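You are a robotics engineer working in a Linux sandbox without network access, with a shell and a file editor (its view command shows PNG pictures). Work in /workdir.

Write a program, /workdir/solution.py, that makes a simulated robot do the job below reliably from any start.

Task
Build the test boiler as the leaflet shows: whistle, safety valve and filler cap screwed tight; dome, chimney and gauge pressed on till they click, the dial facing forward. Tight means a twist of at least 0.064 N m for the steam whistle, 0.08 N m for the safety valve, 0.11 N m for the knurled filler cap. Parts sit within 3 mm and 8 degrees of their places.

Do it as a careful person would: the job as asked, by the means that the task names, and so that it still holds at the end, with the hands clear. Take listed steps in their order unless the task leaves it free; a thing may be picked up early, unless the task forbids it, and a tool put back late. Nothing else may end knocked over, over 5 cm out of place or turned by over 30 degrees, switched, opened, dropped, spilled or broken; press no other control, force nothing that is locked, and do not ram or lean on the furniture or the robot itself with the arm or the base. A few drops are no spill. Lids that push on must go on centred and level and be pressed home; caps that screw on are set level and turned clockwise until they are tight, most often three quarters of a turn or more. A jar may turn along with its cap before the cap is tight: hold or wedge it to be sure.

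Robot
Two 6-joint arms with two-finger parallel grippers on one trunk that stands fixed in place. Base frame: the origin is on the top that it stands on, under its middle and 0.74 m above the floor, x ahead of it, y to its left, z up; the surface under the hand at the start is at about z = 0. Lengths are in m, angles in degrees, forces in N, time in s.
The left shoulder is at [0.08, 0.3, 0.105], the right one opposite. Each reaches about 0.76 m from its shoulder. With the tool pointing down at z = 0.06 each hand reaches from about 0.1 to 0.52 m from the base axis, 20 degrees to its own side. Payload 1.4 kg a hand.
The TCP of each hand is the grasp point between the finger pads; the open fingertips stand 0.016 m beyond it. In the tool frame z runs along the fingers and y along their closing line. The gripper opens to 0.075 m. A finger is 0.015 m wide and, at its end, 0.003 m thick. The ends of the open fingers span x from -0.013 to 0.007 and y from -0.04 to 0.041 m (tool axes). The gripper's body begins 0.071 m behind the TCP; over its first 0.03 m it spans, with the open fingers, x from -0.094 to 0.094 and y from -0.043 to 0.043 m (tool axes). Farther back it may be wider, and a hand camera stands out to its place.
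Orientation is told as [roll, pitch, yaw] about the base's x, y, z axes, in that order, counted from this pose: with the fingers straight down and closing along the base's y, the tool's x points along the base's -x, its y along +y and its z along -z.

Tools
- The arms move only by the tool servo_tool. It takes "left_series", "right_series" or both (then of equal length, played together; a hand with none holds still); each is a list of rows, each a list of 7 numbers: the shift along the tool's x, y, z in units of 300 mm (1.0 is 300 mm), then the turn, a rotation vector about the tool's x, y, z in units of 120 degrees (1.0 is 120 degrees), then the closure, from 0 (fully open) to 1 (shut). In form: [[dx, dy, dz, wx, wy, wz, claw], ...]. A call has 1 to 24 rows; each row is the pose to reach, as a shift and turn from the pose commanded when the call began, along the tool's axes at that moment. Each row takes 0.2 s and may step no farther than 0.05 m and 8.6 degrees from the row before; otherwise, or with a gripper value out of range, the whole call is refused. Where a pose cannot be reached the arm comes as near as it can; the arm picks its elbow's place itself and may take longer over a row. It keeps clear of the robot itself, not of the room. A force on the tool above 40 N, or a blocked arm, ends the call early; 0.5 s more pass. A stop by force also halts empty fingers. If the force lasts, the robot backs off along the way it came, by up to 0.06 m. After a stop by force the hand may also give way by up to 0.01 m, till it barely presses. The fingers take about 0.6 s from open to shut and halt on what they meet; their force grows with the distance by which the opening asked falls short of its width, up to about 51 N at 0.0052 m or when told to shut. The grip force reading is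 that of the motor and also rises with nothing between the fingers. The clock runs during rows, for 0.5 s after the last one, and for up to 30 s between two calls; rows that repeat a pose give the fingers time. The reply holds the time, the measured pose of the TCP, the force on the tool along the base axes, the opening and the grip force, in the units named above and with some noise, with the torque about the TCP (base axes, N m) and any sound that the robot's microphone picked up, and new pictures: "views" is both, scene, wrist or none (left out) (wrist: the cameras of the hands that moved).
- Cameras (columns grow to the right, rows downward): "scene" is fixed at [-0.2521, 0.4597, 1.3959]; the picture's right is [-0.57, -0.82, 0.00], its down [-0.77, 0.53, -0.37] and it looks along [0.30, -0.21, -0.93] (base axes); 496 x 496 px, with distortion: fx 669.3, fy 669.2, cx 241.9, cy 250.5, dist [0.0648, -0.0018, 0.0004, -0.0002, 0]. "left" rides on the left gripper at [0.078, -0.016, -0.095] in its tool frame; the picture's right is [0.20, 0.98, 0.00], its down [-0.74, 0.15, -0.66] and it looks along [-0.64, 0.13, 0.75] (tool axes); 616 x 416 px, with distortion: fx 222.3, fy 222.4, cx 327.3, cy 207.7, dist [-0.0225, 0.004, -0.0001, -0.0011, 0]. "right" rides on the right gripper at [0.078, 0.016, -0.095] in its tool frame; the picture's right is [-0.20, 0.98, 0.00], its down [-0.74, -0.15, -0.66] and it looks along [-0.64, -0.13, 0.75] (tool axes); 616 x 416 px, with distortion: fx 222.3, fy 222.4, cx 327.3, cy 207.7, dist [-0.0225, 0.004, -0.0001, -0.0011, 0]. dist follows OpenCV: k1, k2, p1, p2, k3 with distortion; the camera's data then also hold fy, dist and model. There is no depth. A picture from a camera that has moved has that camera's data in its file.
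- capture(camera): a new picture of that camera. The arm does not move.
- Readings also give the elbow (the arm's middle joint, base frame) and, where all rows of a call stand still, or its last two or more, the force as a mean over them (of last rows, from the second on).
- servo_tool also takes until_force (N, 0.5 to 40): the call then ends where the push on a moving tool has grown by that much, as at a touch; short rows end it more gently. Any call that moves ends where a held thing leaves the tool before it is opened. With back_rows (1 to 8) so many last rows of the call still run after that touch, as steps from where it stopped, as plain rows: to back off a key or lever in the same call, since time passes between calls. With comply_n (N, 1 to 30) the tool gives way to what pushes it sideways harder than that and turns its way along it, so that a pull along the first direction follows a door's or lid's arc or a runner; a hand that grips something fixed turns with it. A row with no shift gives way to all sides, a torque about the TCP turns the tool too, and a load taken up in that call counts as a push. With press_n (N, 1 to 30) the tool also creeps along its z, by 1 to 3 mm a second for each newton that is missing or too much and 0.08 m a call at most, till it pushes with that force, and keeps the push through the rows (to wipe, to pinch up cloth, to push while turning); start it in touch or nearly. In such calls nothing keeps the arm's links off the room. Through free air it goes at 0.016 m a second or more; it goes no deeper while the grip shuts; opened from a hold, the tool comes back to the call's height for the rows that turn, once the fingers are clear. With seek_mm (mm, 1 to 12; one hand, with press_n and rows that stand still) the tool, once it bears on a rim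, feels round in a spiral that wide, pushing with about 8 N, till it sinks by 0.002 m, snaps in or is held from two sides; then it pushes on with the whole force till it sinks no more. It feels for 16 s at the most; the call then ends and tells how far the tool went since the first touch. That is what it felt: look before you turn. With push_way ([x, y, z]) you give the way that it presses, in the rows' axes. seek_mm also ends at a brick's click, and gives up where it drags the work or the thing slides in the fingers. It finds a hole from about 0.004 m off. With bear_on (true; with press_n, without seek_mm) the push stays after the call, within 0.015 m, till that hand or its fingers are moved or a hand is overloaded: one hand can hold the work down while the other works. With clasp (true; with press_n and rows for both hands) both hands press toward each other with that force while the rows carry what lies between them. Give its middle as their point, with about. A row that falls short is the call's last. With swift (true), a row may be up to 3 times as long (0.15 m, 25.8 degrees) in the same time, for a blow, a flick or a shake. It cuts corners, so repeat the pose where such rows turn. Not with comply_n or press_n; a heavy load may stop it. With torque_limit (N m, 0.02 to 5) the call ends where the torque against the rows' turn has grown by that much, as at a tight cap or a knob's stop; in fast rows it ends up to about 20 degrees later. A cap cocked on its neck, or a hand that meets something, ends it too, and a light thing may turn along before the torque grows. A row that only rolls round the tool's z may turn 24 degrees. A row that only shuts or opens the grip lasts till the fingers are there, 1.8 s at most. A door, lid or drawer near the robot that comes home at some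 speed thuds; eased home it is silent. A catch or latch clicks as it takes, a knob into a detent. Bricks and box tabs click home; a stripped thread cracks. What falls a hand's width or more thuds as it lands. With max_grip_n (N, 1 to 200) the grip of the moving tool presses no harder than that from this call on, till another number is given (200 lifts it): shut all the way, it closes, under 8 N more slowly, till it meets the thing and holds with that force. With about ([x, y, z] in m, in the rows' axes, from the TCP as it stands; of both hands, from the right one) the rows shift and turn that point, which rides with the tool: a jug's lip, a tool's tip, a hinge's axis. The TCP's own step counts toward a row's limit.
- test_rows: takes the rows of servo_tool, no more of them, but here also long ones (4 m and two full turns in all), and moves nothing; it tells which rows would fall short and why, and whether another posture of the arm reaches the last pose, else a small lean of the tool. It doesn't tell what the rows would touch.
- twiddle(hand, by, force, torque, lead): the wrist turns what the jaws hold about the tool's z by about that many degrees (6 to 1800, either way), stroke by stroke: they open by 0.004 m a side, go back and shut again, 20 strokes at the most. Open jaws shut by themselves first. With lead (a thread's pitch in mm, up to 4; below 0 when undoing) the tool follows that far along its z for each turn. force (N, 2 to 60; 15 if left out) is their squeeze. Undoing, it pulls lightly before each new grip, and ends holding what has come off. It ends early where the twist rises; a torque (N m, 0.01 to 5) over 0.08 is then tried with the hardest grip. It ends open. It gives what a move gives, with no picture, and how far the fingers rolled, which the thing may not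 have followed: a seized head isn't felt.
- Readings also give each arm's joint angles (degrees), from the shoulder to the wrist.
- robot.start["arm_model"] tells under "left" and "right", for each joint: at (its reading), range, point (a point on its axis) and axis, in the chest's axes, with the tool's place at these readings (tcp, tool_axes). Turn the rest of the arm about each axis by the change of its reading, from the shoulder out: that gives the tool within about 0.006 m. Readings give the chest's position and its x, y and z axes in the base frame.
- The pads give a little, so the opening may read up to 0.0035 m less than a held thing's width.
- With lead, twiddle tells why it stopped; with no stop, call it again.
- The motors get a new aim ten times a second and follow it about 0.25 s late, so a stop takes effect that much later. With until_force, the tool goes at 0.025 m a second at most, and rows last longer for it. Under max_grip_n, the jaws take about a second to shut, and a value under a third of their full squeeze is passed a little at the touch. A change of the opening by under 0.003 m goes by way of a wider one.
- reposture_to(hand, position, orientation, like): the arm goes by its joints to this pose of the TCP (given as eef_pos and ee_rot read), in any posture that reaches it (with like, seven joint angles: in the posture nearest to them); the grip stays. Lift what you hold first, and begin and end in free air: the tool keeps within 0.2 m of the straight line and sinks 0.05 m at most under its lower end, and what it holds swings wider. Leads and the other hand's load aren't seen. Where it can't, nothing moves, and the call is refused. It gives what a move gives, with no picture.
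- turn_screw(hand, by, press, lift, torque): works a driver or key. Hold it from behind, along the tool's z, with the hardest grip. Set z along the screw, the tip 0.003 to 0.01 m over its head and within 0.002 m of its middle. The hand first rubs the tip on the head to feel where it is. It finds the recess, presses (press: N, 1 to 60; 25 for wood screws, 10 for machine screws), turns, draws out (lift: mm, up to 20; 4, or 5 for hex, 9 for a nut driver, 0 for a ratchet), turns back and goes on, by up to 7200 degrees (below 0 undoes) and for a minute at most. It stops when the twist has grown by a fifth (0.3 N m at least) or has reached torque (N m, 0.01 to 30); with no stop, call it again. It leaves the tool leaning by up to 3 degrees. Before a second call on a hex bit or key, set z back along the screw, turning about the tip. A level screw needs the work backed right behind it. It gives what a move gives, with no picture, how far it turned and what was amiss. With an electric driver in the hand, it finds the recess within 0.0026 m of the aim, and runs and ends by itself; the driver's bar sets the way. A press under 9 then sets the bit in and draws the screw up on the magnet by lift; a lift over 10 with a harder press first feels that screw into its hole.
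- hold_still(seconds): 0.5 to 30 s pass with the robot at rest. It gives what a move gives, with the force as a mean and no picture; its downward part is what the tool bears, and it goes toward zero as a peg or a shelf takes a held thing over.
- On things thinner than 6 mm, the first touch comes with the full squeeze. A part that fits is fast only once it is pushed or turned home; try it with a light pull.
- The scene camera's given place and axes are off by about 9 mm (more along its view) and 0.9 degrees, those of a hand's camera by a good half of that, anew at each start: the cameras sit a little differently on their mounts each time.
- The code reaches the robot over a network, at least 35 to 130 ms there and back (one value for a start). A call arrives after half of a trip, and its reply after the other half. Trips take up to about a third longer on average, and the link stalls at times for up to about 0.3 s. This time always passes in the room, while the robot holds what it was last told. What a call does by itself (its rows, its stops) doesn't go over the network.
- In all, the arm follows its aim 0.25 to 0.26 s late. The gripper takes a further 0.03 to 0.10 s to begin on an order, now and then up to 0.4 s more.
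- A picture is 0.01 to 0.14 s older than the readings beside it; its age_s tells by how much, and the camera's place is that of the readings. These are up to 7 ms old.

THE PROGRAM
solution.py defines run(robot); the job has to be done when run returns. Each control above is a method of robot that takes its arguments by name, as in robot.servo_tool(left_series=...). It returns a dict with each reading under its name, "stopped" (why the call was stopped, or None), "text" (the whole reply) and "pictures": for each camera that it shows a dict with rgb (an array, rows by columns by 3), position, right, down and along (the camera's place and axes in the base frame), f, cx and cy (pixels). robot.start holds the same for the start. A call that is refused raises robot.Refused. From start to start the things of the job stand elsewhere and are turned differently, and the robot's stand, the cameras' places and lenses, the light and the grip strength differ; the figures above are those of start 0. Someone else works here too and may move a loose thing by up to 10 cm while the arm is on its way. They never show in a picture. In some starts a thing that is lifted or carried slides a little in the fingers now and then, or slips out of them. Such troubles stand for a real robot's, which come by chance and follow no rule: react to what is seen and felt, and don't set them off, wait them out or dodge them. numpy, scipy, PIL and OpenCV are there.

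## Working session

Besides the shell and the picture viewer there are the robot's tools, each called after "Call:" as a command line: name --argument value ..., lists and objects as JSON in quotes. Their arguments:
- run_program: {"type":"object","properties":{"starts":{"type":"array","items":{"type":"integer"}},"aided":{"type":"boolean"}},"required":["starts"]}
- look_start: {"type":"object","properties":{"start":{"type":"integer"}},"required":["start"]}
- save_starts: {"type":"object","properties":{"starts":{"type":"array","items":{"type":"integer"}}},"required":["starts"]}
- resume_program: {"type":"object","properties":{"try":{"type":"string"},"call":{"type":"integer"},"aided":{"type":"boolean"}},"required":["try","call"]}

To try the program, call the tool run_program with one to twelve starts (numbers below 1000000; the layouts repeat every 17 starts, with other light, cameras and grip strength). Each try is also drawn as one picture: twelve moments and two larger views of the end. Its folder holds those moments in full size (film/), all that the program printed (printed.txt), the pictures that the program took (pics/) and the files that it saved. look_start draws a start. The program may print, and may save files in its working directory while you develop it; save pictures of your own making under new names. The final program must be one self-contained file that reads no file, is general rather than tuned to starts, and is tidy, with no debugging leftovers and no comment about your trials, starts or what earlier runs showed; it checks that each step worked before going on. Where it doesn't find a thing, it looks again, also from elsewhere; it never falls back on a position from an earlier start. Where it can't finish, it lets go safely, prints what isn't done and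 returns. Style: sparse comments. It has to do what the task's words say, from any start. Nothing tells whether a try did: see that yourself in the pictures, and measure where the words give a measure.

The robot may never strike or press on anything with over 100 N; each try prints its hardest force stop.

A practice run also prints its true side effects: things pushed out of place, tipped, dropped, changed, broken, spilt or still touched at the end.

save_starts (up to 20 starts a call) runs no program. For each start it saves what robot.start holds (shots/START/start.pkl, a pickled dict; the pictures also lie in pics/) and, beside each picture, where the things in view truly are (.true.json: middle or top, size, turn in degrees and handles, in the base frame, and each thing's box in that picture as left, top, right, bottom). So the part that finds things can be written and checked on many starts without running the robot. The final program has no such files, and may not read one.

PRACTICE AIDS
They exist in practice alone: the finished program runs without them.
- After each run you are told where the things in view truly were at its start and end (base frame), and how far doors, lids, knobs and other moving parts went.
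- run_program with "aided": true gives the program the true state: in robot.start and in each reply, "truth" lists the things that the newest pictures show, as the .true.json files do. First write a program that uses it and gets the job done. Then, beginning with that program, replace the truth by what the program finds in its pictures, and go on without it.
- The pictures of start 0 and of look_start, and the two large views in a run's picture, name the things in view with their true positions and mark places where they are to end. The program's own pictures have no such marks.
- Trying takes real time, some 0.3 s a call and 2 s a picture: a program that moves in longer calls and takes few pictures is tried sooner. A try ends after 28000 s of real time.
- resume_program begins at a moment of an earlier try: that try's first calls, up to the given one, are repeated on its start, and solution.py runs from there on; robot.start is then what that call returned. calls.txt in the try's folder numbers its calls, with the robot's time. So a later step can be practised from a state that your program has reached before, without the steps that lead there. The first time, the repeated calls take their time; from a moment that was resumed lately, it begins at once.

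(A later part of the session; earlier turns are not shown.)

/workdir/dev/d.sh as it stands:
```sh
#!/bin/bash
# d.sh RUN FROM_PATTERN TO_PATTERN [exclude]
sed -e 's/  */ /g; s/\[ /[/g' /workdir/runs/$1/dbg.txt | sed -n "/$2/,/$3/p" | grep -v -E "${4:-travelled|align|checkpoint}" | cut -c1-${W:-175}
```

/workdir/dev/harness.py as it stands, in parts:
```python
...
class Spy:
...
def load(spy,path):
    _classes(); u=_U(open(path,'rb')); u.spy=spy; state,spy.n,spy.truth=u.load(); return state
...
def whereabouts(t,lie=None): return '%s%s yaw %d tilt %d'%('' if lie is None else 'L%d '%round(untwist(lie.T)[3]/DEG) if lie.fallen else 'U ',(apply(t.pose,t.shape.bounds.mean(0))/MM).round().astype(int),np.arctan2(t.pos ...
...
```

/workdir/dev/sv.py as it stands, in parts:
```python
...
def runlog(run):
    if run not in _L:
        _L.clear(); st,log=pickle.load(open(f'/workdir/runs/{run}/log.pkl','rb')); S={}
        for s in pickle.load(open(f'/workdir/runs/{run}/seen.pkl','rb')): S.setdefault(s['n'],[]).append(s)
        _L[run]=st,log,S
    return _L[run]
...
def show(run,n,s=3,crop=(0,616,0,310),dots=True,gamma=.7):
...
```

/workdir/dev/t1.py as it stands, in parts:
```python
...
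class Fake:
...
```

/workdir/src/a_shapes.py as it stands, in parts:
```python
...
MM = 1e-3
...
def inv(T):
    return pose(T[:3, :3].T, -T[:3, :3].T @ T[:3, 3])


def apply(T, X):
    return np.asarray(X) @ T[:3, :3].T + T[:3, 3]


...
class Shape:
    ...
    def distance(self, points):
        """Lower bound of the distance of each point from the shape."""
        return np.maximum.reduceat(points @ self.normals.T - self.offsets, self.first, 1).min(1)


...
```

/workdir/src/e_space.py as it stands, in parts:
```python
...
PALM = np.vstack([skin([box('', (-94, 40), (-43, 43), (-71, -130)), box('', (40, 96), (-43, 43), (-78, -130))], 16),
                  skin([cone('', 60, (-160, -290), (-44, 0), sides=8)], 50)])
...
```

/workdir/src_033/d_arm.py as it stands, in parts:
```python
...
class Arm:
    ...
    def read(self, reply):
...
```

```bash
cd /workdir; export OMP_NUM_THREADS=1; python3 - <<'E'
import pickle,numpy as np
for s in (119,124,125,129,132,109):
    st,log=pickle.load(open(f'/workdir/runs/035_start{s}/log.pkl','rb')); last={}; out=[]
    for n,l in enumerate(log,1):
        for t in l[2].get('truth') or []:
            for key in ('leaflet','valve'):
                if key in t['name']:
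                    k=np.r_[np.array(t['centre'])*1e3,t['yaw']]
                    if key in last and abs(k-last[key][1]).max()>3 and (key=='leaflet' or s in(124,132)): out.append('%s n%d-%d %s'%(key,last[key][0],n,(k-last[key][1]).round()))
                    last[key]=n,k
    print(s,out[:8])
E
for s in 119 125 129 132; do grep -E "DROPTEST barrel|barrel_dropped|STOP" runs/035_start$s/dbg.txt | cut -c1-120 | tail -3; done; W=170 dev/d.sh 035_start109 'PLAN gauge' 'gauge_done' 'travelled|align|checkpoint|true|sight' | head -60
```

```text
119 ['leaflet n47-48 [ 4. -2.  0. -2.]', 'leaflet n207-208 [22. -1.  0. -4.]']
124 []
125 ['leaflet n122-123 [ 8. -2.  0. -2.]']
129 []
132 ['leaflet n88-89 [28. -6.  0. -7.]']
109 []
n190 t312 l g31.5 F[ 1  0 -3] DROPTEST barrel 21
n209 t482 l g67.6 F[2 0 0] STOP []
checkpoint barrel_dropped call 211
n105 t244 l g38.4 F[ 0  0 -2] DROPTEST barrel 18
n124 t304 l g67.3 F[2 0 1] STOP []
checkpoint barrel_dropped call 126
n194 t556 r g49.3 F[ 1 -2  2] DROPTEST barrel 20
n214 t608 r g67.5 F[3 1 2] STOP []
checkpoint barrel_dropped call 216
n71 t176 l g47.4 F[-1 -2 -3] DROPTEST barrel 20
n90 t223 l g67.5 F[2 0 1] STOP []
checkpoint barrel_dropped call 92
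n539 t1212 r g28.9 F[0 0 -2] PLAN gauge [0. 0. 40.1 0. 180. 0. ] 0 relay
 lead gauge 0.56 U [202 -579 27] yaw 78 tilt 0 ev -1.00 30/205
 lead gauge 0.56 U [200 -579 27] yaw -91 tilt 0 ev 0.05 37/180
 lead gauge 0.49 U [248 -571 27] yaw -89 tilt 0 ev -1.00 22/223
 lead gauge 0.49 U [248 -571 27] yaw 90 tilt 0 ev -1.00 4/176
 lead gauge 0.44 U [201 -582 27] yaw -50 tilt 0 ev -1.00 12/151
 lead gauge 0.44 U [201 -582 27] yaw 129 tilt 0 ev -1.00 10/244
n550 t1233 r g11.2 F[1 0 3] held [0.47 n170 s0.3] [-0.15 0.04 -0.4 -0.07 -0.28 0.05] err[-11.9 -9.1 0.3] tilt1 swell 0.008
n552 t1236 r g11.2 F[-1 -1 -2] lifted [0.48 n159 s0.4 g0.01] [-0.15 0.04 -0.4 -0.07 -0.28 0.05] err[-11.9 -7.9 0.3] tilt1
n562 t1250 r g30.3 F[0 0 -3] PLAN gauge [5.42 -1.91 38.48 111.07 -116.4 -40.43] 0 
 lead firebox 0.40 U [181 -213 30] yaw -91 tilt 0 ev 0.02 34/580
 lead firebox 0.29 U [181 -279 31] yaw -96 tilt 0 ev -1.00 5/864
 lead firebox 0.25 U [141 -275 31] yaw -85 tilt 0 ev -1.00 5/607
n573 t1270 r g30.7 F[1 0 5] held [0.45 n352 s0.6] [0.24 0. -0.98 0.49 -0.05 -0.12] err[-10.1 -8.7 0.1] tilt0 swell 0.009
n575 t1272 r g30.7 F[0 0 -3] lifted [0.46 n352 s0.2 g0.00] [0.24 0. -0.98 0.49 -0.05 -0.12] err[-8.2 -8.3 0.4] tilt1
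 lead firebox 0.33 U [177 -271 31] yaw -91 tilt 0 ev -1.00 14/635
 lead firebox 0.25 U [195 -222 31] yaw -102 tilt 0 ev -1.00 13/654
 lead firebox 0.20 U [228 -159 31] yaw -92 tilt 0 ev -1.00 4/902
n578 t1277 r g30.7 F[2 -2 0] look [0.29 n558 s1.9] [0.32 n573 s2.1] [0.45 n351 s0.4 g0.00] off [10.97 52.55 57.68 2.14 -5.92 -1.98] err[-8.4 -7.4 -0.3] tilt6 hand [0.22 -
n580 t1289 r g30.7 F[1 0 0] look [0.29 n470 s1.1] [0.29 n452 s1.3] [0.53 n348 s1.4 g0.03] off [-2.62 6.83 13.79 -0.48 0.12 0.22] err[-0.1 -0.4 -1.8] tilt1 hand [0.23 0. -
n582 t1291 r g30.7 F[1 0 2] look [0.23 n341 s1.1] [0.25 n297 s1.0] [0.52 n344 s1.3 g0.04] off [-0.61 0.65 11.02 0.33 0.18 -0.03] err[-0.6 -0.5 -1.6] tilt1 hand [0.23 0. -
n584 t1297 r g30.7 F[1 0 -1] look [0.22 n327 s0.2] [0.28 n252 s0.7] [0.52 n345 s1.2 g0.02] off [1.12 0.73 10.28 2.12 -2.24 0.05] err[-0.3 -0.2 -1.4] tilt3 hand [0.23 0. -
n585 t1300 r g30.7 F[0 3 0] dipped [0. 0.] [-0.48 0.06 1.27 -2.83 3.22 0.03] [0.1532, -0.331, 0.0924] []
n587 t1302 r g30.7 F[0 1 14] press [2.83 1.14 -2.75 -2.89 2.72 0.57] [0.07 -0.04 -0.02] []
n588 t1304 r g30.7 F[1 0 22] press [2.96 1.05 -3.03 -3.07 2.85 0.49] [-0.1 -0.14 0. ] []
n593 t1313 r g30.7 F[0 1 0] look [0.25 n361 s0.2] [0.25 n307 s0.7] [0.52 n349 s1.2 g0.03] off [2.41 3.34 12.83 2.16 -2.27 -0.13] err[-0.7 -0.5 -1.8] tilt3 hand [0.23 -0. 
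n595 t1318 r g30.7 F[0 0 -1] look [0.25 n341 s0.3] [0.29 n278 s0.8] [0.52 n351 s1.2 g0.03] off [1.89 2.12 11.26 1.92 -2.04 -0.2 ] err[0.2 -0.1 -1.4] tilt2 hand [0.23 0. -
n597 t1324 r g30.7 F[0 0 0] look [0.22 n337 s0.3] [0.27 n271 s0.7] [0.52 n349 s1.2 g0.03] off [1.5 1.98 10.92 2.02 -2.15 -0.06] err[0. 0.3 -1.7] tilt2 hand [0.23 0. -0.99
n598 t1326 r g30.7 F[0 0 1] dipped [0. 0.] [-0.39 0.36 0.51 -3.39 3.57 -0.16] [0.1537, -0.3311, 0.0916] []
n600 t1328 r g30.7 F[0 -1 18] press [2.99 0.85 -2.94 -3.28 2.94 0.28] [0.07 -0.05 -0.01] []
n601 t1330 r g30.7 F[1 -1 22] press [3.31 0.73 -3.23 -3.36 3.06 0.09] [-0.12 -0.12 0. ] []
n606 t1339 r g30.7 F[0 1 0] look [0.23 n338 s1.0] [0.31 n273 s0.5] [0.53 n346 s1.2 g0.03] off [1.66 0.95 11.7 1.98 -2.22 -0.24] err[0. -0.8 -1.9] tilt2 hand [0.23 -0. -0.
n608 t1345 r g30.7 F[0 0 0] look [0.22 n335 s0.6] [0.28 n270 s1.2] [0.52 n346 s1.1 g0.02] off [1.18 1.41 11.13 1.86 -1.81 0.07] err[-0.5 0.5 -1.5] tilt2 hand [0.22 -0. -0
n610 t1351 r g30.7 F[-1 0 0] look [0.24 n347 s0.6] [0.28 n290 s0.6] [0.52 n350 s1.1 g0.03] off [1.67 3. 11.26 2.01 -2.24 -0.2 ] err[0.1 0.2 -1.4] tilt2 hand [0.22 -0. -0.
n611 t1354 r g30.7 F[-1 1 0] dipped [1.2 0. ] [-0.47 0.2 0.82 -3.43 3.39 -0.31] [0.1536, -0.331, 0.0919] []
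n613 t1356 r g30.7 F[2 1 16] press [3.32 0.73 -3.05 -3.23 2.55 0.11] [0.05 -0.08 0.01] []
n614 t1358 r g30.7 F[1 1 23] press [3.42 0.68 -3.35 -3.33 2.56 0.11] [-0.09 -0.15 0.03] []
n619 t1367 r g30.7 F[0 -1 0] look [0.25 n316 s0.6] [0.29 n250 s0.9] [0.53 n349 s1.1 g0.02] off [0.61 -0.56 9.53 2.01 -2.16 -0.15] err[-0.5 0.2 -2.1] tilt2 hand [0.22 -0. 
n621 t1372 r g30.7 F[0 0 -1] look [0.23 n317 s0.1] [0.29 n246 s0.4] [0.52 n350 s1.1 g0.02] off [0.46 -0.47 10.29 1.85 -1.96 -0.03] err[-0.3 0.3 -1.3] tilt2 hand [0.22 -0.
n623 t1378 r g30.7 F[0 -1 0] look [0.23 n322 s0.6] [0.32 n253 s0.8] [0.52 n349 s1.1 g0.02] off [0.52 -0.96 12.28 1.67 -1.84 -0.12] err[0.2 0.2 -1.4] tilt2 hand [0.22 -0. 
n624 t1381 r g30.7 F[0 -3 11] dipped [-1.2 0. ] [-2.15 -3.39 6.94 -4.46 4.66 -0. ] [0.1507, -0.3303, 0.098] []
n626 t1383 r g30.7 F[0 -1 20] press [0.84 -2.87 4.67 -4.24 4.02 0.45] [0.08 -0.04 -0.04] []
n627 t1385 r g30.7 F[1 -1 21] press [0.84 -2.78 4.48 -4.25 4.01 0.55] [0.07 -0.07 -0.02] []
n632 t1394 r g30.7 F[-1 0 0] look [0.24 n340 s0.4] [0.33 n269 s0.7] [0.52 n347 s1.2 g0.02] off [-0.29 1.86 11.11 2.13 -2.08 -0.22] err[-0.1 0.1 -1.5] tilt2 hand [0.23 -0.
n634 t1400 r g30.7 F[0 0 0] look [0.24 n337 s0.4] [0.32 n280 s0.3] [0.52 n350 s1.0 g0.02] off [0.3 1.27 12.04 1.94 -2.17 -0.14] err[-0.6 -0.4 -1.6] tilt2 hand [0.22 -0. -
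n635 t1402 r g30.7 F[-1 -2 8] dipped [0. 1.2] [-2.32 -1.01 6.61 -3.92 4.01 -0.13] [0.1528, -0.3297, 0.0977] []
n637 t1404 r g30.7 F[1 -2 19] press [1.05 -0.32 4.45 -3.79 3.39 0.12] [0.05 0.02 -0.04] []
n638 t1406 r g30.7 F[1 0 21] press [0.81 -0.13 4.37 -3.79 3.47 0.32] [0.02 -0.04 0. ] []
n643 t1415 r g30.7 F[-1 0 0] look [0.24 n322 s0.4] [0.30 n256 s0.6] [0.53 n350 s1.0 g0.02] off [2.38 0.13 9.71 1.93 -2.19 -0.07] err[0.2 -0.5 -1.9] tilt2 hand [0.22 -0. -
n645 t1421 r g30.7 F[0 0 0] look [0.24 n333 s0.3] [0.29 n282 s0.9] [0.53 n347 s1.1 g0.02] off [2.94 0.78 11.13 2.13 -2.31 0.06] err[-0.2 -0. -1.5] tilt2 hand [0.22 -0. -0
n646 t1424 r g30.7 F[0 -2 8] dipped [0. -1.2] [0.55 -0.97 6.3 -3.09 3.38 0.08] [0.1523, -0.332, 0.0976] []
n648 t1426 r g30.7 F[1 4 12] press [3.11 0.52 -2.99 -2.85 3.05 0.46] [0. -0.1 -0.01] []
n649 t1428 r g30.7 F[1 1 19] press [3.25 0.56 -3.38 -2.84 3.15 0.37] [-0.01 -0.06 0.01] []
n654 t1437 r g30.7 F[0 0 0] look [0.24 n361 s0.7] [0.30 n310 s0.9] [0.51 n348 s1.0 g0.03] off [0.51 3.49 11.92 2.01 -1.89 -0.37] err[-0.4 -0.8 -1.7] tilt2 hand [0.22 -0. 
n655 t1439 r g30.7 F[0 -3 7] dipped [2.28 0.72] [-1.81 0.97 6.24 -3.93 4.11 -0.29] [0.1548, -0.3303, 0.0972] []
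n657 t1441 r g30.7 F[2 3 10] press [2.95 0.77 -2.53 -4.25 3.34 0.34] [0.11 -0.01 -0.09] []
n658 t1443 r g30.7 F[1 1 19] press [2.99 0.72 -2.92 -4.34 3.44 0.45] [-0.06 -0.12 -0.02] []
n663 t1452 r g30.7 F[-1 0 0] look [0.23 n316 s0.2] [0.28 n243 s0.9] [0.52 n349 s1.1 g0.03] off [2.21 -0.85 9.89 1.89 -2.16 -0.07] err[-0.7 -0.4 -1.7] tilt2 hand [0.23 -0.
n664 t1455 r g30.7 F[1 -2 9] dipped [-2.28 -0.72] [0.58 -2.01 6.13 -3.12 3.4 -0.09] [0.1512, -0.3321, 0.0974] []
n666 t1457 r g30.7 F[1 -1 20] press [3.39 -1.1 4.1 -3.09 2.89 0.37] [0.1 -0.09 -0.03] []
```

```bash
cd /workdir; export OMP_NUM_THREADS=1; sed -e 's/  */ /g; s/\[ /[/g' runs/035_start109/dbg.txt | sed -n '/does not click/,$p' | grep -E "PLAN|held|dipped|press|true|TRUE" | cut -c1-150 | tail -9; echo; sed -e 's/  */ /g; s/\[ /[/g' runs/035_start109/dbg.txt | grep -E "^n(586|599|612) "; for s in 95 96 97 100 107; do echo $s; sed -e 's/  */ /g; s/\[ /[/g' runs/033_start$s/dbg.txt | sed -n '/PLAN gauge/,$p' | grep -E "PLAN|dipped|press|true" | cut -c1-130 | tail -5; done; python3 - <<'E'
import pickle,numpy as np,glob
for d in sorted(glob.glob('/workdir/runs/03[23]_*')):
    try: st,log=pickle.load(open(d+'/log.pkl','rb'))
    except Exception: continue
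    last=None; out=[]
    for n,l in enumerate(log,1):
        for t in l[2].get('truth') or []:
            if 'leaflet' in t['name']:
                k=np.r_[np.array(t['centre'])*1e3,t['yaw']]
                if last and abs(k-last[1]).max()>1.5: out.append('n%d-%d %s'%(last[0],n,(k-last[1]).round()))
                last=n,k
    if out: print(d[-12:],out[:5])
st,log=pickle.load(open('/workdir/runs/035_start109/log.pkl','rb'))
for n in range(585,602):
    for t in log[n-1][2].get('truth') or []:
        if 'gauge' in t['name']: print(n,log[n-1][0],t['centre'],t['tilt'],t['yaw'],t['foot_top_z'])
E
```

```text
n725 t1571 r g49.1 F[-1 2 0] PLAN gauge [4.47 -0. 39.15 114.04 -114.04 -24.24] 0 
n735 t1586 r g30.6 F[1 0 4] held [0.46 n312 s0.8] [-0.3 0.01 -1.17 0.35 -0.36 0.02] err[-10. -8.5 -0.2] tilt0 swell 0.011
checkpoint gauge_held call 737
n748 t1613 r g30.6 F[0 1 0] dipped [0. 0.] [-1.13 -0.38 1.28 -3.31 2.34 0.24] [0.1543, -0.3286, 0.0931] []
n749 t1613 r g30.6 F[0 1 0] true err[-0.2 0.2 -2.4] tilt4
n750 t1615 r g30.6 F[0 1 17] press [1.94 1.34 -3.5 -3.24 2.02 0.55] [0. -0.17 0.01] ['snap']
n751 t1617 r g30.6 F[0 2 18] press [1.94 1.08 -3.8 -3.33 2.02 0.65] [-0.04 -0.26 0.03] ['snap']
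 TRUE gauge [0.155, -0.323, 0.075] yaw -90.0 tilt 0 z [0.052, 0.097] | firebox [0.185, -0.205, 0.03] yaw -90.0 tilt 0 z [0.0, 0.06] |

n586 t1300 r g30.7 F[0 3 0] true err[0. -0.8 -1.4] tilt5
n599 t1326 r g30.7 F[0 0 1] true err[0.5 -1. -1.2] tilt6
n612 t1354 r g30.7 F[-1 1 0] true err[0.4 -0.9 -1.9] tilt6
95
n629 t1369 r g30.1 F[0 0 -2] PLAN gauge [4.47 -0. 39.15 114.04 -114.04 -24.24] 0 
n657 t1427 r g30.7 F[-1 0 0] dipped [0. 0.] [-1.33 -0.06 1.99 -2.7 2.29 0.06] [0.1561, -0.3258, 0.0934] []
n658 t1427 r g30.7 F[-1 0 0] true err[-0.2 0.4 -1.7] tilt4
n659 t1429 r g30.7 F[0 2 15] press [2.81 0.67 -3.45 -2.56 1.58 0.27] [-0.11 -0.16 -0.02] ['snap']
n660 t1431 r g30.7 F[-1 2 17] press [2.91 0.47 -3.56 -2.56 1.58 0.26] [-0.11 -0.18 -0.06] ['snap']
96
n706 t1515 r g48.7 F[-1 2 -1] PLAN gauge [3.4 -0. 39.56 117.56 -117.56 -18.62] 0 
n734 t1574 r g30.5 F[0 -1 0] dipped [0. 0.] [-1.74 -0.66 2.93 -2.85 1.9 0.26] [0.1562, -0.3208, 0.0995] []
n735 t1574 r g30.5 F[0 -1 0] true err[-0.7 1. -1.7] tilt4
n736 t1576 r g30.5 F[0 1 14] press [1.91 -0. -2.02 -3.07 1.35 0.56] [-0.07 -0.18 0.06] ['snap']
n737 t1578 r g30.5 F[0 2 17] press [2.36 -0.21 -2.23 -3.07 1.34 0.55] [-0.15 -0.17 0.06] ['snap']
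97
n575 t1231 r g29.0 F[0 -2 -2] PLAN gauge [4.41 -1.91 39. 115.46 -119.84 -35.3 ] 0 
n608 t1306 r g30.3 F[0 1 0] dipped [0. 0.] [-1.52 -0.18 2.76 -2.49 2.53 0.08] [0.1555, -0.3253, 0.0935] []
n609 t1306 r g30.3 F[0 1 0] true err[-0.4 0.5 -0.9] tilt4
n610 t1309 r g30.3 F[0 0 15] press [1.6 -0.06 -1.88 -2.71 2.03 0.41] [-0.05 -0.16 -0.07] ['snap']
n611 t1311 r g30.6 F[2 1 20] press [2.12 -0.24 -2.08 -2.71 2.03 0.21] [-0.06 -0.13 -0.03] ['snap']
100
n572 t1258 r g29.0 F[0 -2 -2] PLAN gauge [4.41 -1.91 39. 115.46 -119.84 -35.3 ] 0 
n607 t1333 r g30.7 F[0 0 0] dipped [0. 0.] [-1.26 -0.02 0.83 -3.09 3.05 0.14] [0.1529, -0.332, 0.091] []
n608 t1333 r g30.7 F[0 0 0] true err[0. 0.1 -1.8] tilt5
n609 t1335 r g30.7 F[0 -1 17] press [1.67 1.3 -2.53 -2.85 2.42 0.47] [0.02 -0.1 -0.02] ['snap']
n610 t1337 r g30.7 F[0 0 20] press [1.67 1.31 -2.72 -2.84 2.43 0.47] [-0.05 -0.13 -0.04] ['snap']
107
n568 t1202 r g29.0 F[0 0 -3] PLAN gauge [4.47 -0. 39.15 114.04 -114.04 -24.24] 0 
n597 t1264 r g30.5 F[0 0 2] dipped [0. 0.] [-0.65 0.02 -0.09 -3.05 2.56 -0.11] [0.1497, -0.3329, 0.0888] []
n598 t1264 r g30.5 F[0 0 2] true err[0.1 -0.4 -1.7] tilt4
n599 t1267 r g30.5 F[1 0 16] press [2.28 0.88 -2.92 -3.09 1.97 0.31] [0.04 -0.07 -0.05] ['snap']
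n600 t1269 r g30.5 F[0 0 17] press [1.98 0.84 -3.32 -3.1 1.96 0.41] [-0.01 -0.08 -0.07] ['snap']
585 servo_tool [0.156, -0.324, 0.077] 5 -89.0 [0.053, 0.101]
586 capture [0.156, -0.324, 0.077] 5 -89.0 [0.053, 0.101]
587 servo_tool [0.156, -0.324, 0.075] 5 -89.0 [0.051, 0.099]
588 servo_tool [0.156, -0.324, 0.075] 6 -89.0 [0.051, 0.099]
589 servo_tool [0.156, -0.324, 0.075] 6 -89.0 [0.051, 0.099]
590 servo_tool [0.158, -0.325, 0.088] 5 -89.0 [0.063, 0.112]
591 servo_tool [0.158, -0.324, 0.089] 3 -89.0 [0.065, 0.112]
592 servo_tool [0.158, -0.325, 0.089] 3 -90.0 [0.065, 0.112]
593 capture [0.158, -0.325, 0.089] 3 -90.0 [0.065, 0.112]
594 servo_tool [0.156, -0.325, 0.087] 2 -89.0 [0.064, 0.11]
595 capture [0.156, -0.325, 0.087] 2 -89.0 [0.064, 0.11]
596 servo_tool [0.156, -0.325, 0.087] 2 -89.0 [0.064, 0.11]
597 capture [0.156, -0.325, 0.087] 2 -89.0 [0.064, 0.11]
598 servo_tool [0.156, -0.324, 0.076] 6 -90.0 [0.052, 0.101]
599 capture [0.156, -0.324, 0.076] 6 -90.0 [0.052, 0.101]
600 servo_tool [0.156, -0.324, 0.075] 6 -90.0 [0.051, 0.099]
601 servo_tool [0.156, -0.324, 0.075] 6 -90.0 [0.051, 0.099]
```

```bash
cd /workdir; export OMP_NUM_THREADS=1; cat > /tmp/m1.py <<'E'
exec(open('/workdir/dev/sv.py').read())
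for run,ck,ns in (('035_start119','burner_dropped',(45,46,47,48)),('035_start119','valve_dropped',(205,206,207,208,209)),('035_start132','burner_dropped',(87,88,89,90))):
    st,log,S=runlog(run); spy=Spy(Fake(st)); job,_=load(spy,f'/workdir/runs/{run}/{ck}.ck'); arm=job.arms[0]; lf=job.things['leaflet']; print(run,whereabouts(lf))
    for n in ns:
        k,kw,r,tag=log[n-1]
        if k=='servo_tool' and 'left_series' in kw:
            arm.read(r); t=[t for t in r.get('truth') or [] if 'leaflet' in t['name']]
            P=apply(inv(lf.pose)@arm.pose,PALM); print(n,len(kw['left_series']),r['left_eef_pos'],r['left_ee_rot'],r['left_wrist_force'],'palm %.0f'%(lf.hull.distance(P).min()/MM),[(x['centre'],x['yaw'],x.get('size')) for x in t])
        else: print(n,k)
E
python3 /tmp/m1.py
```

```text
035_start119 [423 205 133] yaw -89 tilt 0
45 capture
46 test_rows
47 11 [0.2364, 0.4068, 0.2299] [-6.2, -27.1, 46.7] [-0.1, 0.5, -0.2] palm 183 [([0.427, 0.205, 0.133], -90.0, [0.42, 0.193, 0.265])]
48 3 [0.2584, 0.3606, 0.2207] [-4.4, -25.4, 28.9] [-0.8, 0.7, 0.8] palm 154 [([0.431, 0.203, 0.133], -92.0, [0.42, 0.193, 0.265])]
035_start119 [422 202 133] yaw -89 tilt 0
205 10 [0.2009, 0.5029, 0.0783] [17.2, -1.4, 88.7] [-0.4, 0.8, -7.4] palm 119 [([0.431, 0.203, 0.133], -92.0, [0.42, 0.193, 0.265])]
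206 capture
207 test_rows
208 14 [0.2548, 0.3022, 0.1528] [0.3, 1.5, 23.6] [2.2, 0.2, 0.7] palm 75 [([0.453, 0.202, 0.133], -96.0, [0.42, 0.193, 0.265])]
209 2 [0.2548, 0.3021, 0.1528] [0.3, 1.5, 23.5] [2.5, 0.2, 0.5] palm 75 [([0.453, 0.202, 0.133], -96.0, [0.42, 0.193, 0.265])]
035_start132 [432 201 133] yaw -91 tilt 0
87 capture
88 test_rows
89 14 [0.2658, 0.2929, 0.1394] [4.4, 2.3, 17.3] [2.9, 0.5, 0.0] palm 71 [([0.461, 0.182, 0.133], -100.0, [0.42, 0.193, 0.265])]
90 2 [0.2657, 0.2931, 0.1394] [4.4, 2.3, 17.1] [1.8, 0.3, 0.9] palm 71 [([0.461, 0.182, 0.133], -100.0, [0.42, 0.193, 0.265])]
```

```bash
cd /workdir; export OMP_NUM_THREADS=1; sed -e 's/  */ /g; s/\[ /[/g' runs/035_start124/dbg.txt | sed -n '/FOUND whistle/,/n144/p' | grep -v -E "travelled|lead (whistle|valve).*ev -" | cut -c1-150 | head -14; echo; sed -e 's/  */ /g; s/\[ /[/g' runs/035_start132/dbg.txt | sed -n '/burner_dropped/,/FOUND burner/p' | grep -v -E "ev -" | cut -c1-170 | head -14;  sed -e 's/  */ /g; s/\[ /[/g' runs/035_start132/dbg.txt | sed -n '/DROPTEST dome/,/FAILED/p' | cut -c1-170 | head; cat > /tmp/m2.py <<'E'
exec(open('/workdir/dev/sv.py').read())
ims=[]
for run,a,b,k in (('035_start124',96,106,2),('035_start132',50,64,4)):
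    st,log,S=runlog(run); ns=[n for n in range(a,b) if log[n-1][0]=='capture']; print(ns); ims+=[show(run,n,1) for n in ns[:k]]
cv2.imwrite('/workdir/v/m2.png',np.vstack([np.hstack(ims[i:i+2]) for i in (0,2,4)]))
E
python3 /tmp/m2.py
```

```text
n96 t246 r g28.7 F[2 -1 1] FOUND whistle [251 -378 8] yaw 75 tilt 90 TRUE [262 -376 7] yaw -104.0 tilt 92 z [-0.005, 0.018]
n96 t246 r g28.7 F[2 -1 1] RIGHT whistle lean 9>10 roll 90
 lead valve 0.17 U [131 -488 21] yaw -108 tilt 0 ev 0.29 50/97
n100 t264 r g29.6 F[0 0 2] TROUBLE moved: valve
n100 t264 r g29.6 F[0 0 2] NOW whistle [252 -378 8] yaw 75 tilt 90 TRUE [262 -376 7] yaw -104.0 tilt 92 z [-0.005, 0.018]
n100 t264 r g29.6 F[0 0 2] RIGHT whistle lean 9>10 roll 90
 lead valve 0.19 U [131 -490 21] yaw -108 tilt 0 ev 0.30 50/106
n104 t273 r g29.6 F[3 0 0] sight [0.24 n190 s0.3 g0.00] [8.17 0.35 48.83 -0.11 -0.48 0.03] err[-9.4 -1.7 1.7] tilt92
n106 t276 r g29.6 F[1 1 1] sight [0.19 n194 s1.3 g0.00] [0.91 -0. 15.73 -0.06 -0.17 0.02] err[-9.9 -2. 1. ] tilt92
n108 t278 r g29.6 F[0 1 2] sight [0.15 n199 s0.9 g0.03 BAD] [-0.9 0.08 0.5 -0.05 -0.09 -0. ] err[-9.9 -2. 1. ] tilt92
n108 t278 r g29.6 F[0 1 2] TROUBLE the whistle is not where it was
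 lead whistle 0.57 L90 [250 -380 9] yaw 73 tilt 87 ev 0.20 17/184 c68 22/134 c69 20/111 c65 old1
 lead whistle 0.26 L110 [143 -329 25] yaw -27 tilt 125 ev 0.15 48/76 c44 - - old10
 lead whistle 0.57 L90 [249 -380 9] yaw 74 tilt 88 ev 0.45 16/186 c67 21/134 c69 25/112 c66 24/133 c69 22/121 c67 old1

checkpoint burner_dropped call 50
n53 t101 l g47.4 F[0 0 1] travelled [-0.5 0.1 0.1 -0.5 0.1 -0.7]
n56 t104 l g47.4 F[1 1 2] travelled [-0.2 0.1 -0.2 -0. 0.4 -0.6]
 lead burner 0.46 L60 [227 280 31] yaw 92 tilt 61 ev 0.06 54/361 c21 - 23/598 c24 old2
 lead burner 0.40 L90 [134 357 24] yaw 0 tilt 86 ev 0.00 63/359 c17 - 24/475 c22 old6
 lead burner 0.38 L60 [228 214 32] yaw 92 tilt 61 ev 0.18 53/375 c20 - - old1
 lead burner 0.29 L0 [179 276 26] yaw -3 tilt 3 ev 0.04 52/33 c28 - - old10
 lead burner 0.27 L180 [69 396 14] yaw -89 tilt 173 ev 0.02 51/298 c21 - - old10
n59 t137 l g47.4 F[-1 2 -1] travelled [-0.4 -0. 0.4 -0.2 0.3 -0.6]
n62 t140 l g47.4 F[2 -1 1] travelled [-0. -0.1 0.2 -0.5 0.1 0.1]
 lead burner 0.24 L120 [189 210 11] yaw 91 tilt 156 ev 0.23 36/424 c9 - - 47/255 c23 69/146 c36 old10
 lead burner 0.18 L180 [173 212 11] yaw 92 tilt 177 ev 0.53 68/298 c10 - - 51/411 c21 70/360 c21 old10
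n63 t140 l g47.4 F[2 -1 1] FOUND burner [173 212 11] yaw 92 tilt 177 TRUE [111 331 15] yaw 59.0 tilt 90 z [0.0, 0.03]
n63 t66 r g74.8 F[2 2 -3] DROPTEST dome 17
n67 t176 l g47.4 F[-1 -2 -3] travelled [-0.6 -0.7 -0.5 0.4 0. -0.1]
n70 t181 r g48.0 F[0 -1 2] travelled [-0.1 0.6 -0.2 -0.2 -0.1 0.5]
 lead firebox 0.46 U [170 204 31] yaw -88 tilt 0 ev 0.13 46/837
 lead firebox 0.27 U [169 146 31] yaw -89 tilt 0 ev -1.00 16/948
 lead firebox 0.26 U [133 204 31] yaw -73 tilt 0 ev -1.00 10/1251
 lead burner 0.33 U [87 314 13] yaw -130 tilt 0 ev -1.00 13/290
 lead burner 0.32 U [64 283 13] yaw -126 tilt 0 ev -1.00 19/274
 lead burner 0.31 U [77 296 13] yaw -128 tilt 0 ev -1.00 17/284
 lead valve 0.35 U [132 -99 21] yaw 158 tilt 0 ev 0.34 54/81
[96, 100, 104]
[51, 54, 57, 60, 63]
```

View /workdir/v/m2.png

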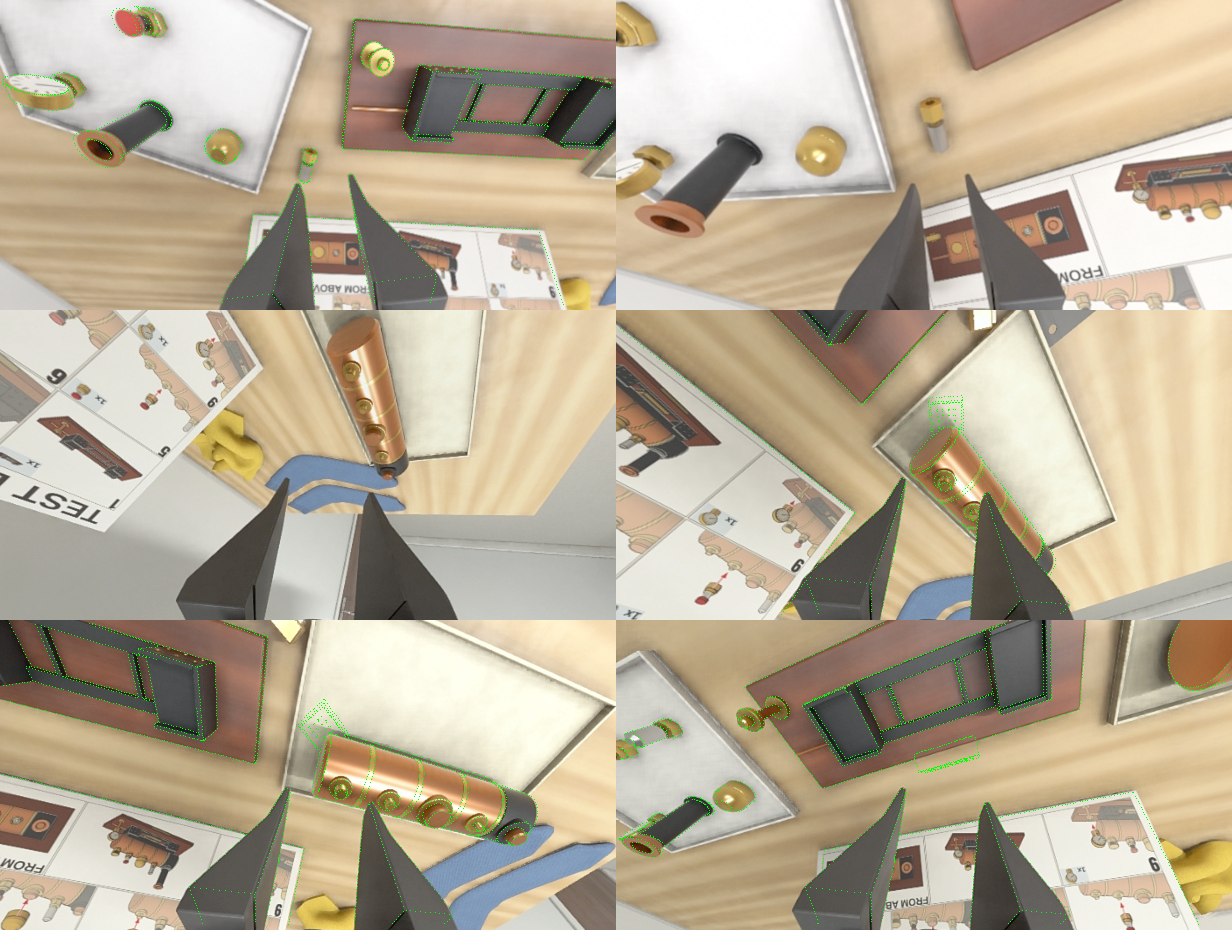

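```bash
cd /workdir; wc -l src/*; cat build.sh; ls runs | tail -12
```

```text
   264 src/a_shapes.py
   279 src/b_vision.py
   332 src/c_world.py
   363 src/d_arm.py
   110 src/e_space.py
   142 src/f_parts.py
    78 src/g_righting.py
   447 src/h_step.py
   273 src/i_job.py
  2288 total
#!/bin/bash
# usage: build.sh [dev tail files...]; without arguments: the final program (no #DBG lines)
cd /workdir
if [ $# -eq 0 ]; then cat src/[a-z]_*.py | grep -v '#DBG' > solution.py; else cat src/[a-z]_*.py "$@" > solution.py; fi
python3 -m py_compile solution.py; rm -rf __pycache__
034_start102
034_start103
034_start106
034_start112
034_start114
034_start117
035_start109
035_start119
035_start124
035_start125
035_start129
035_start132
```

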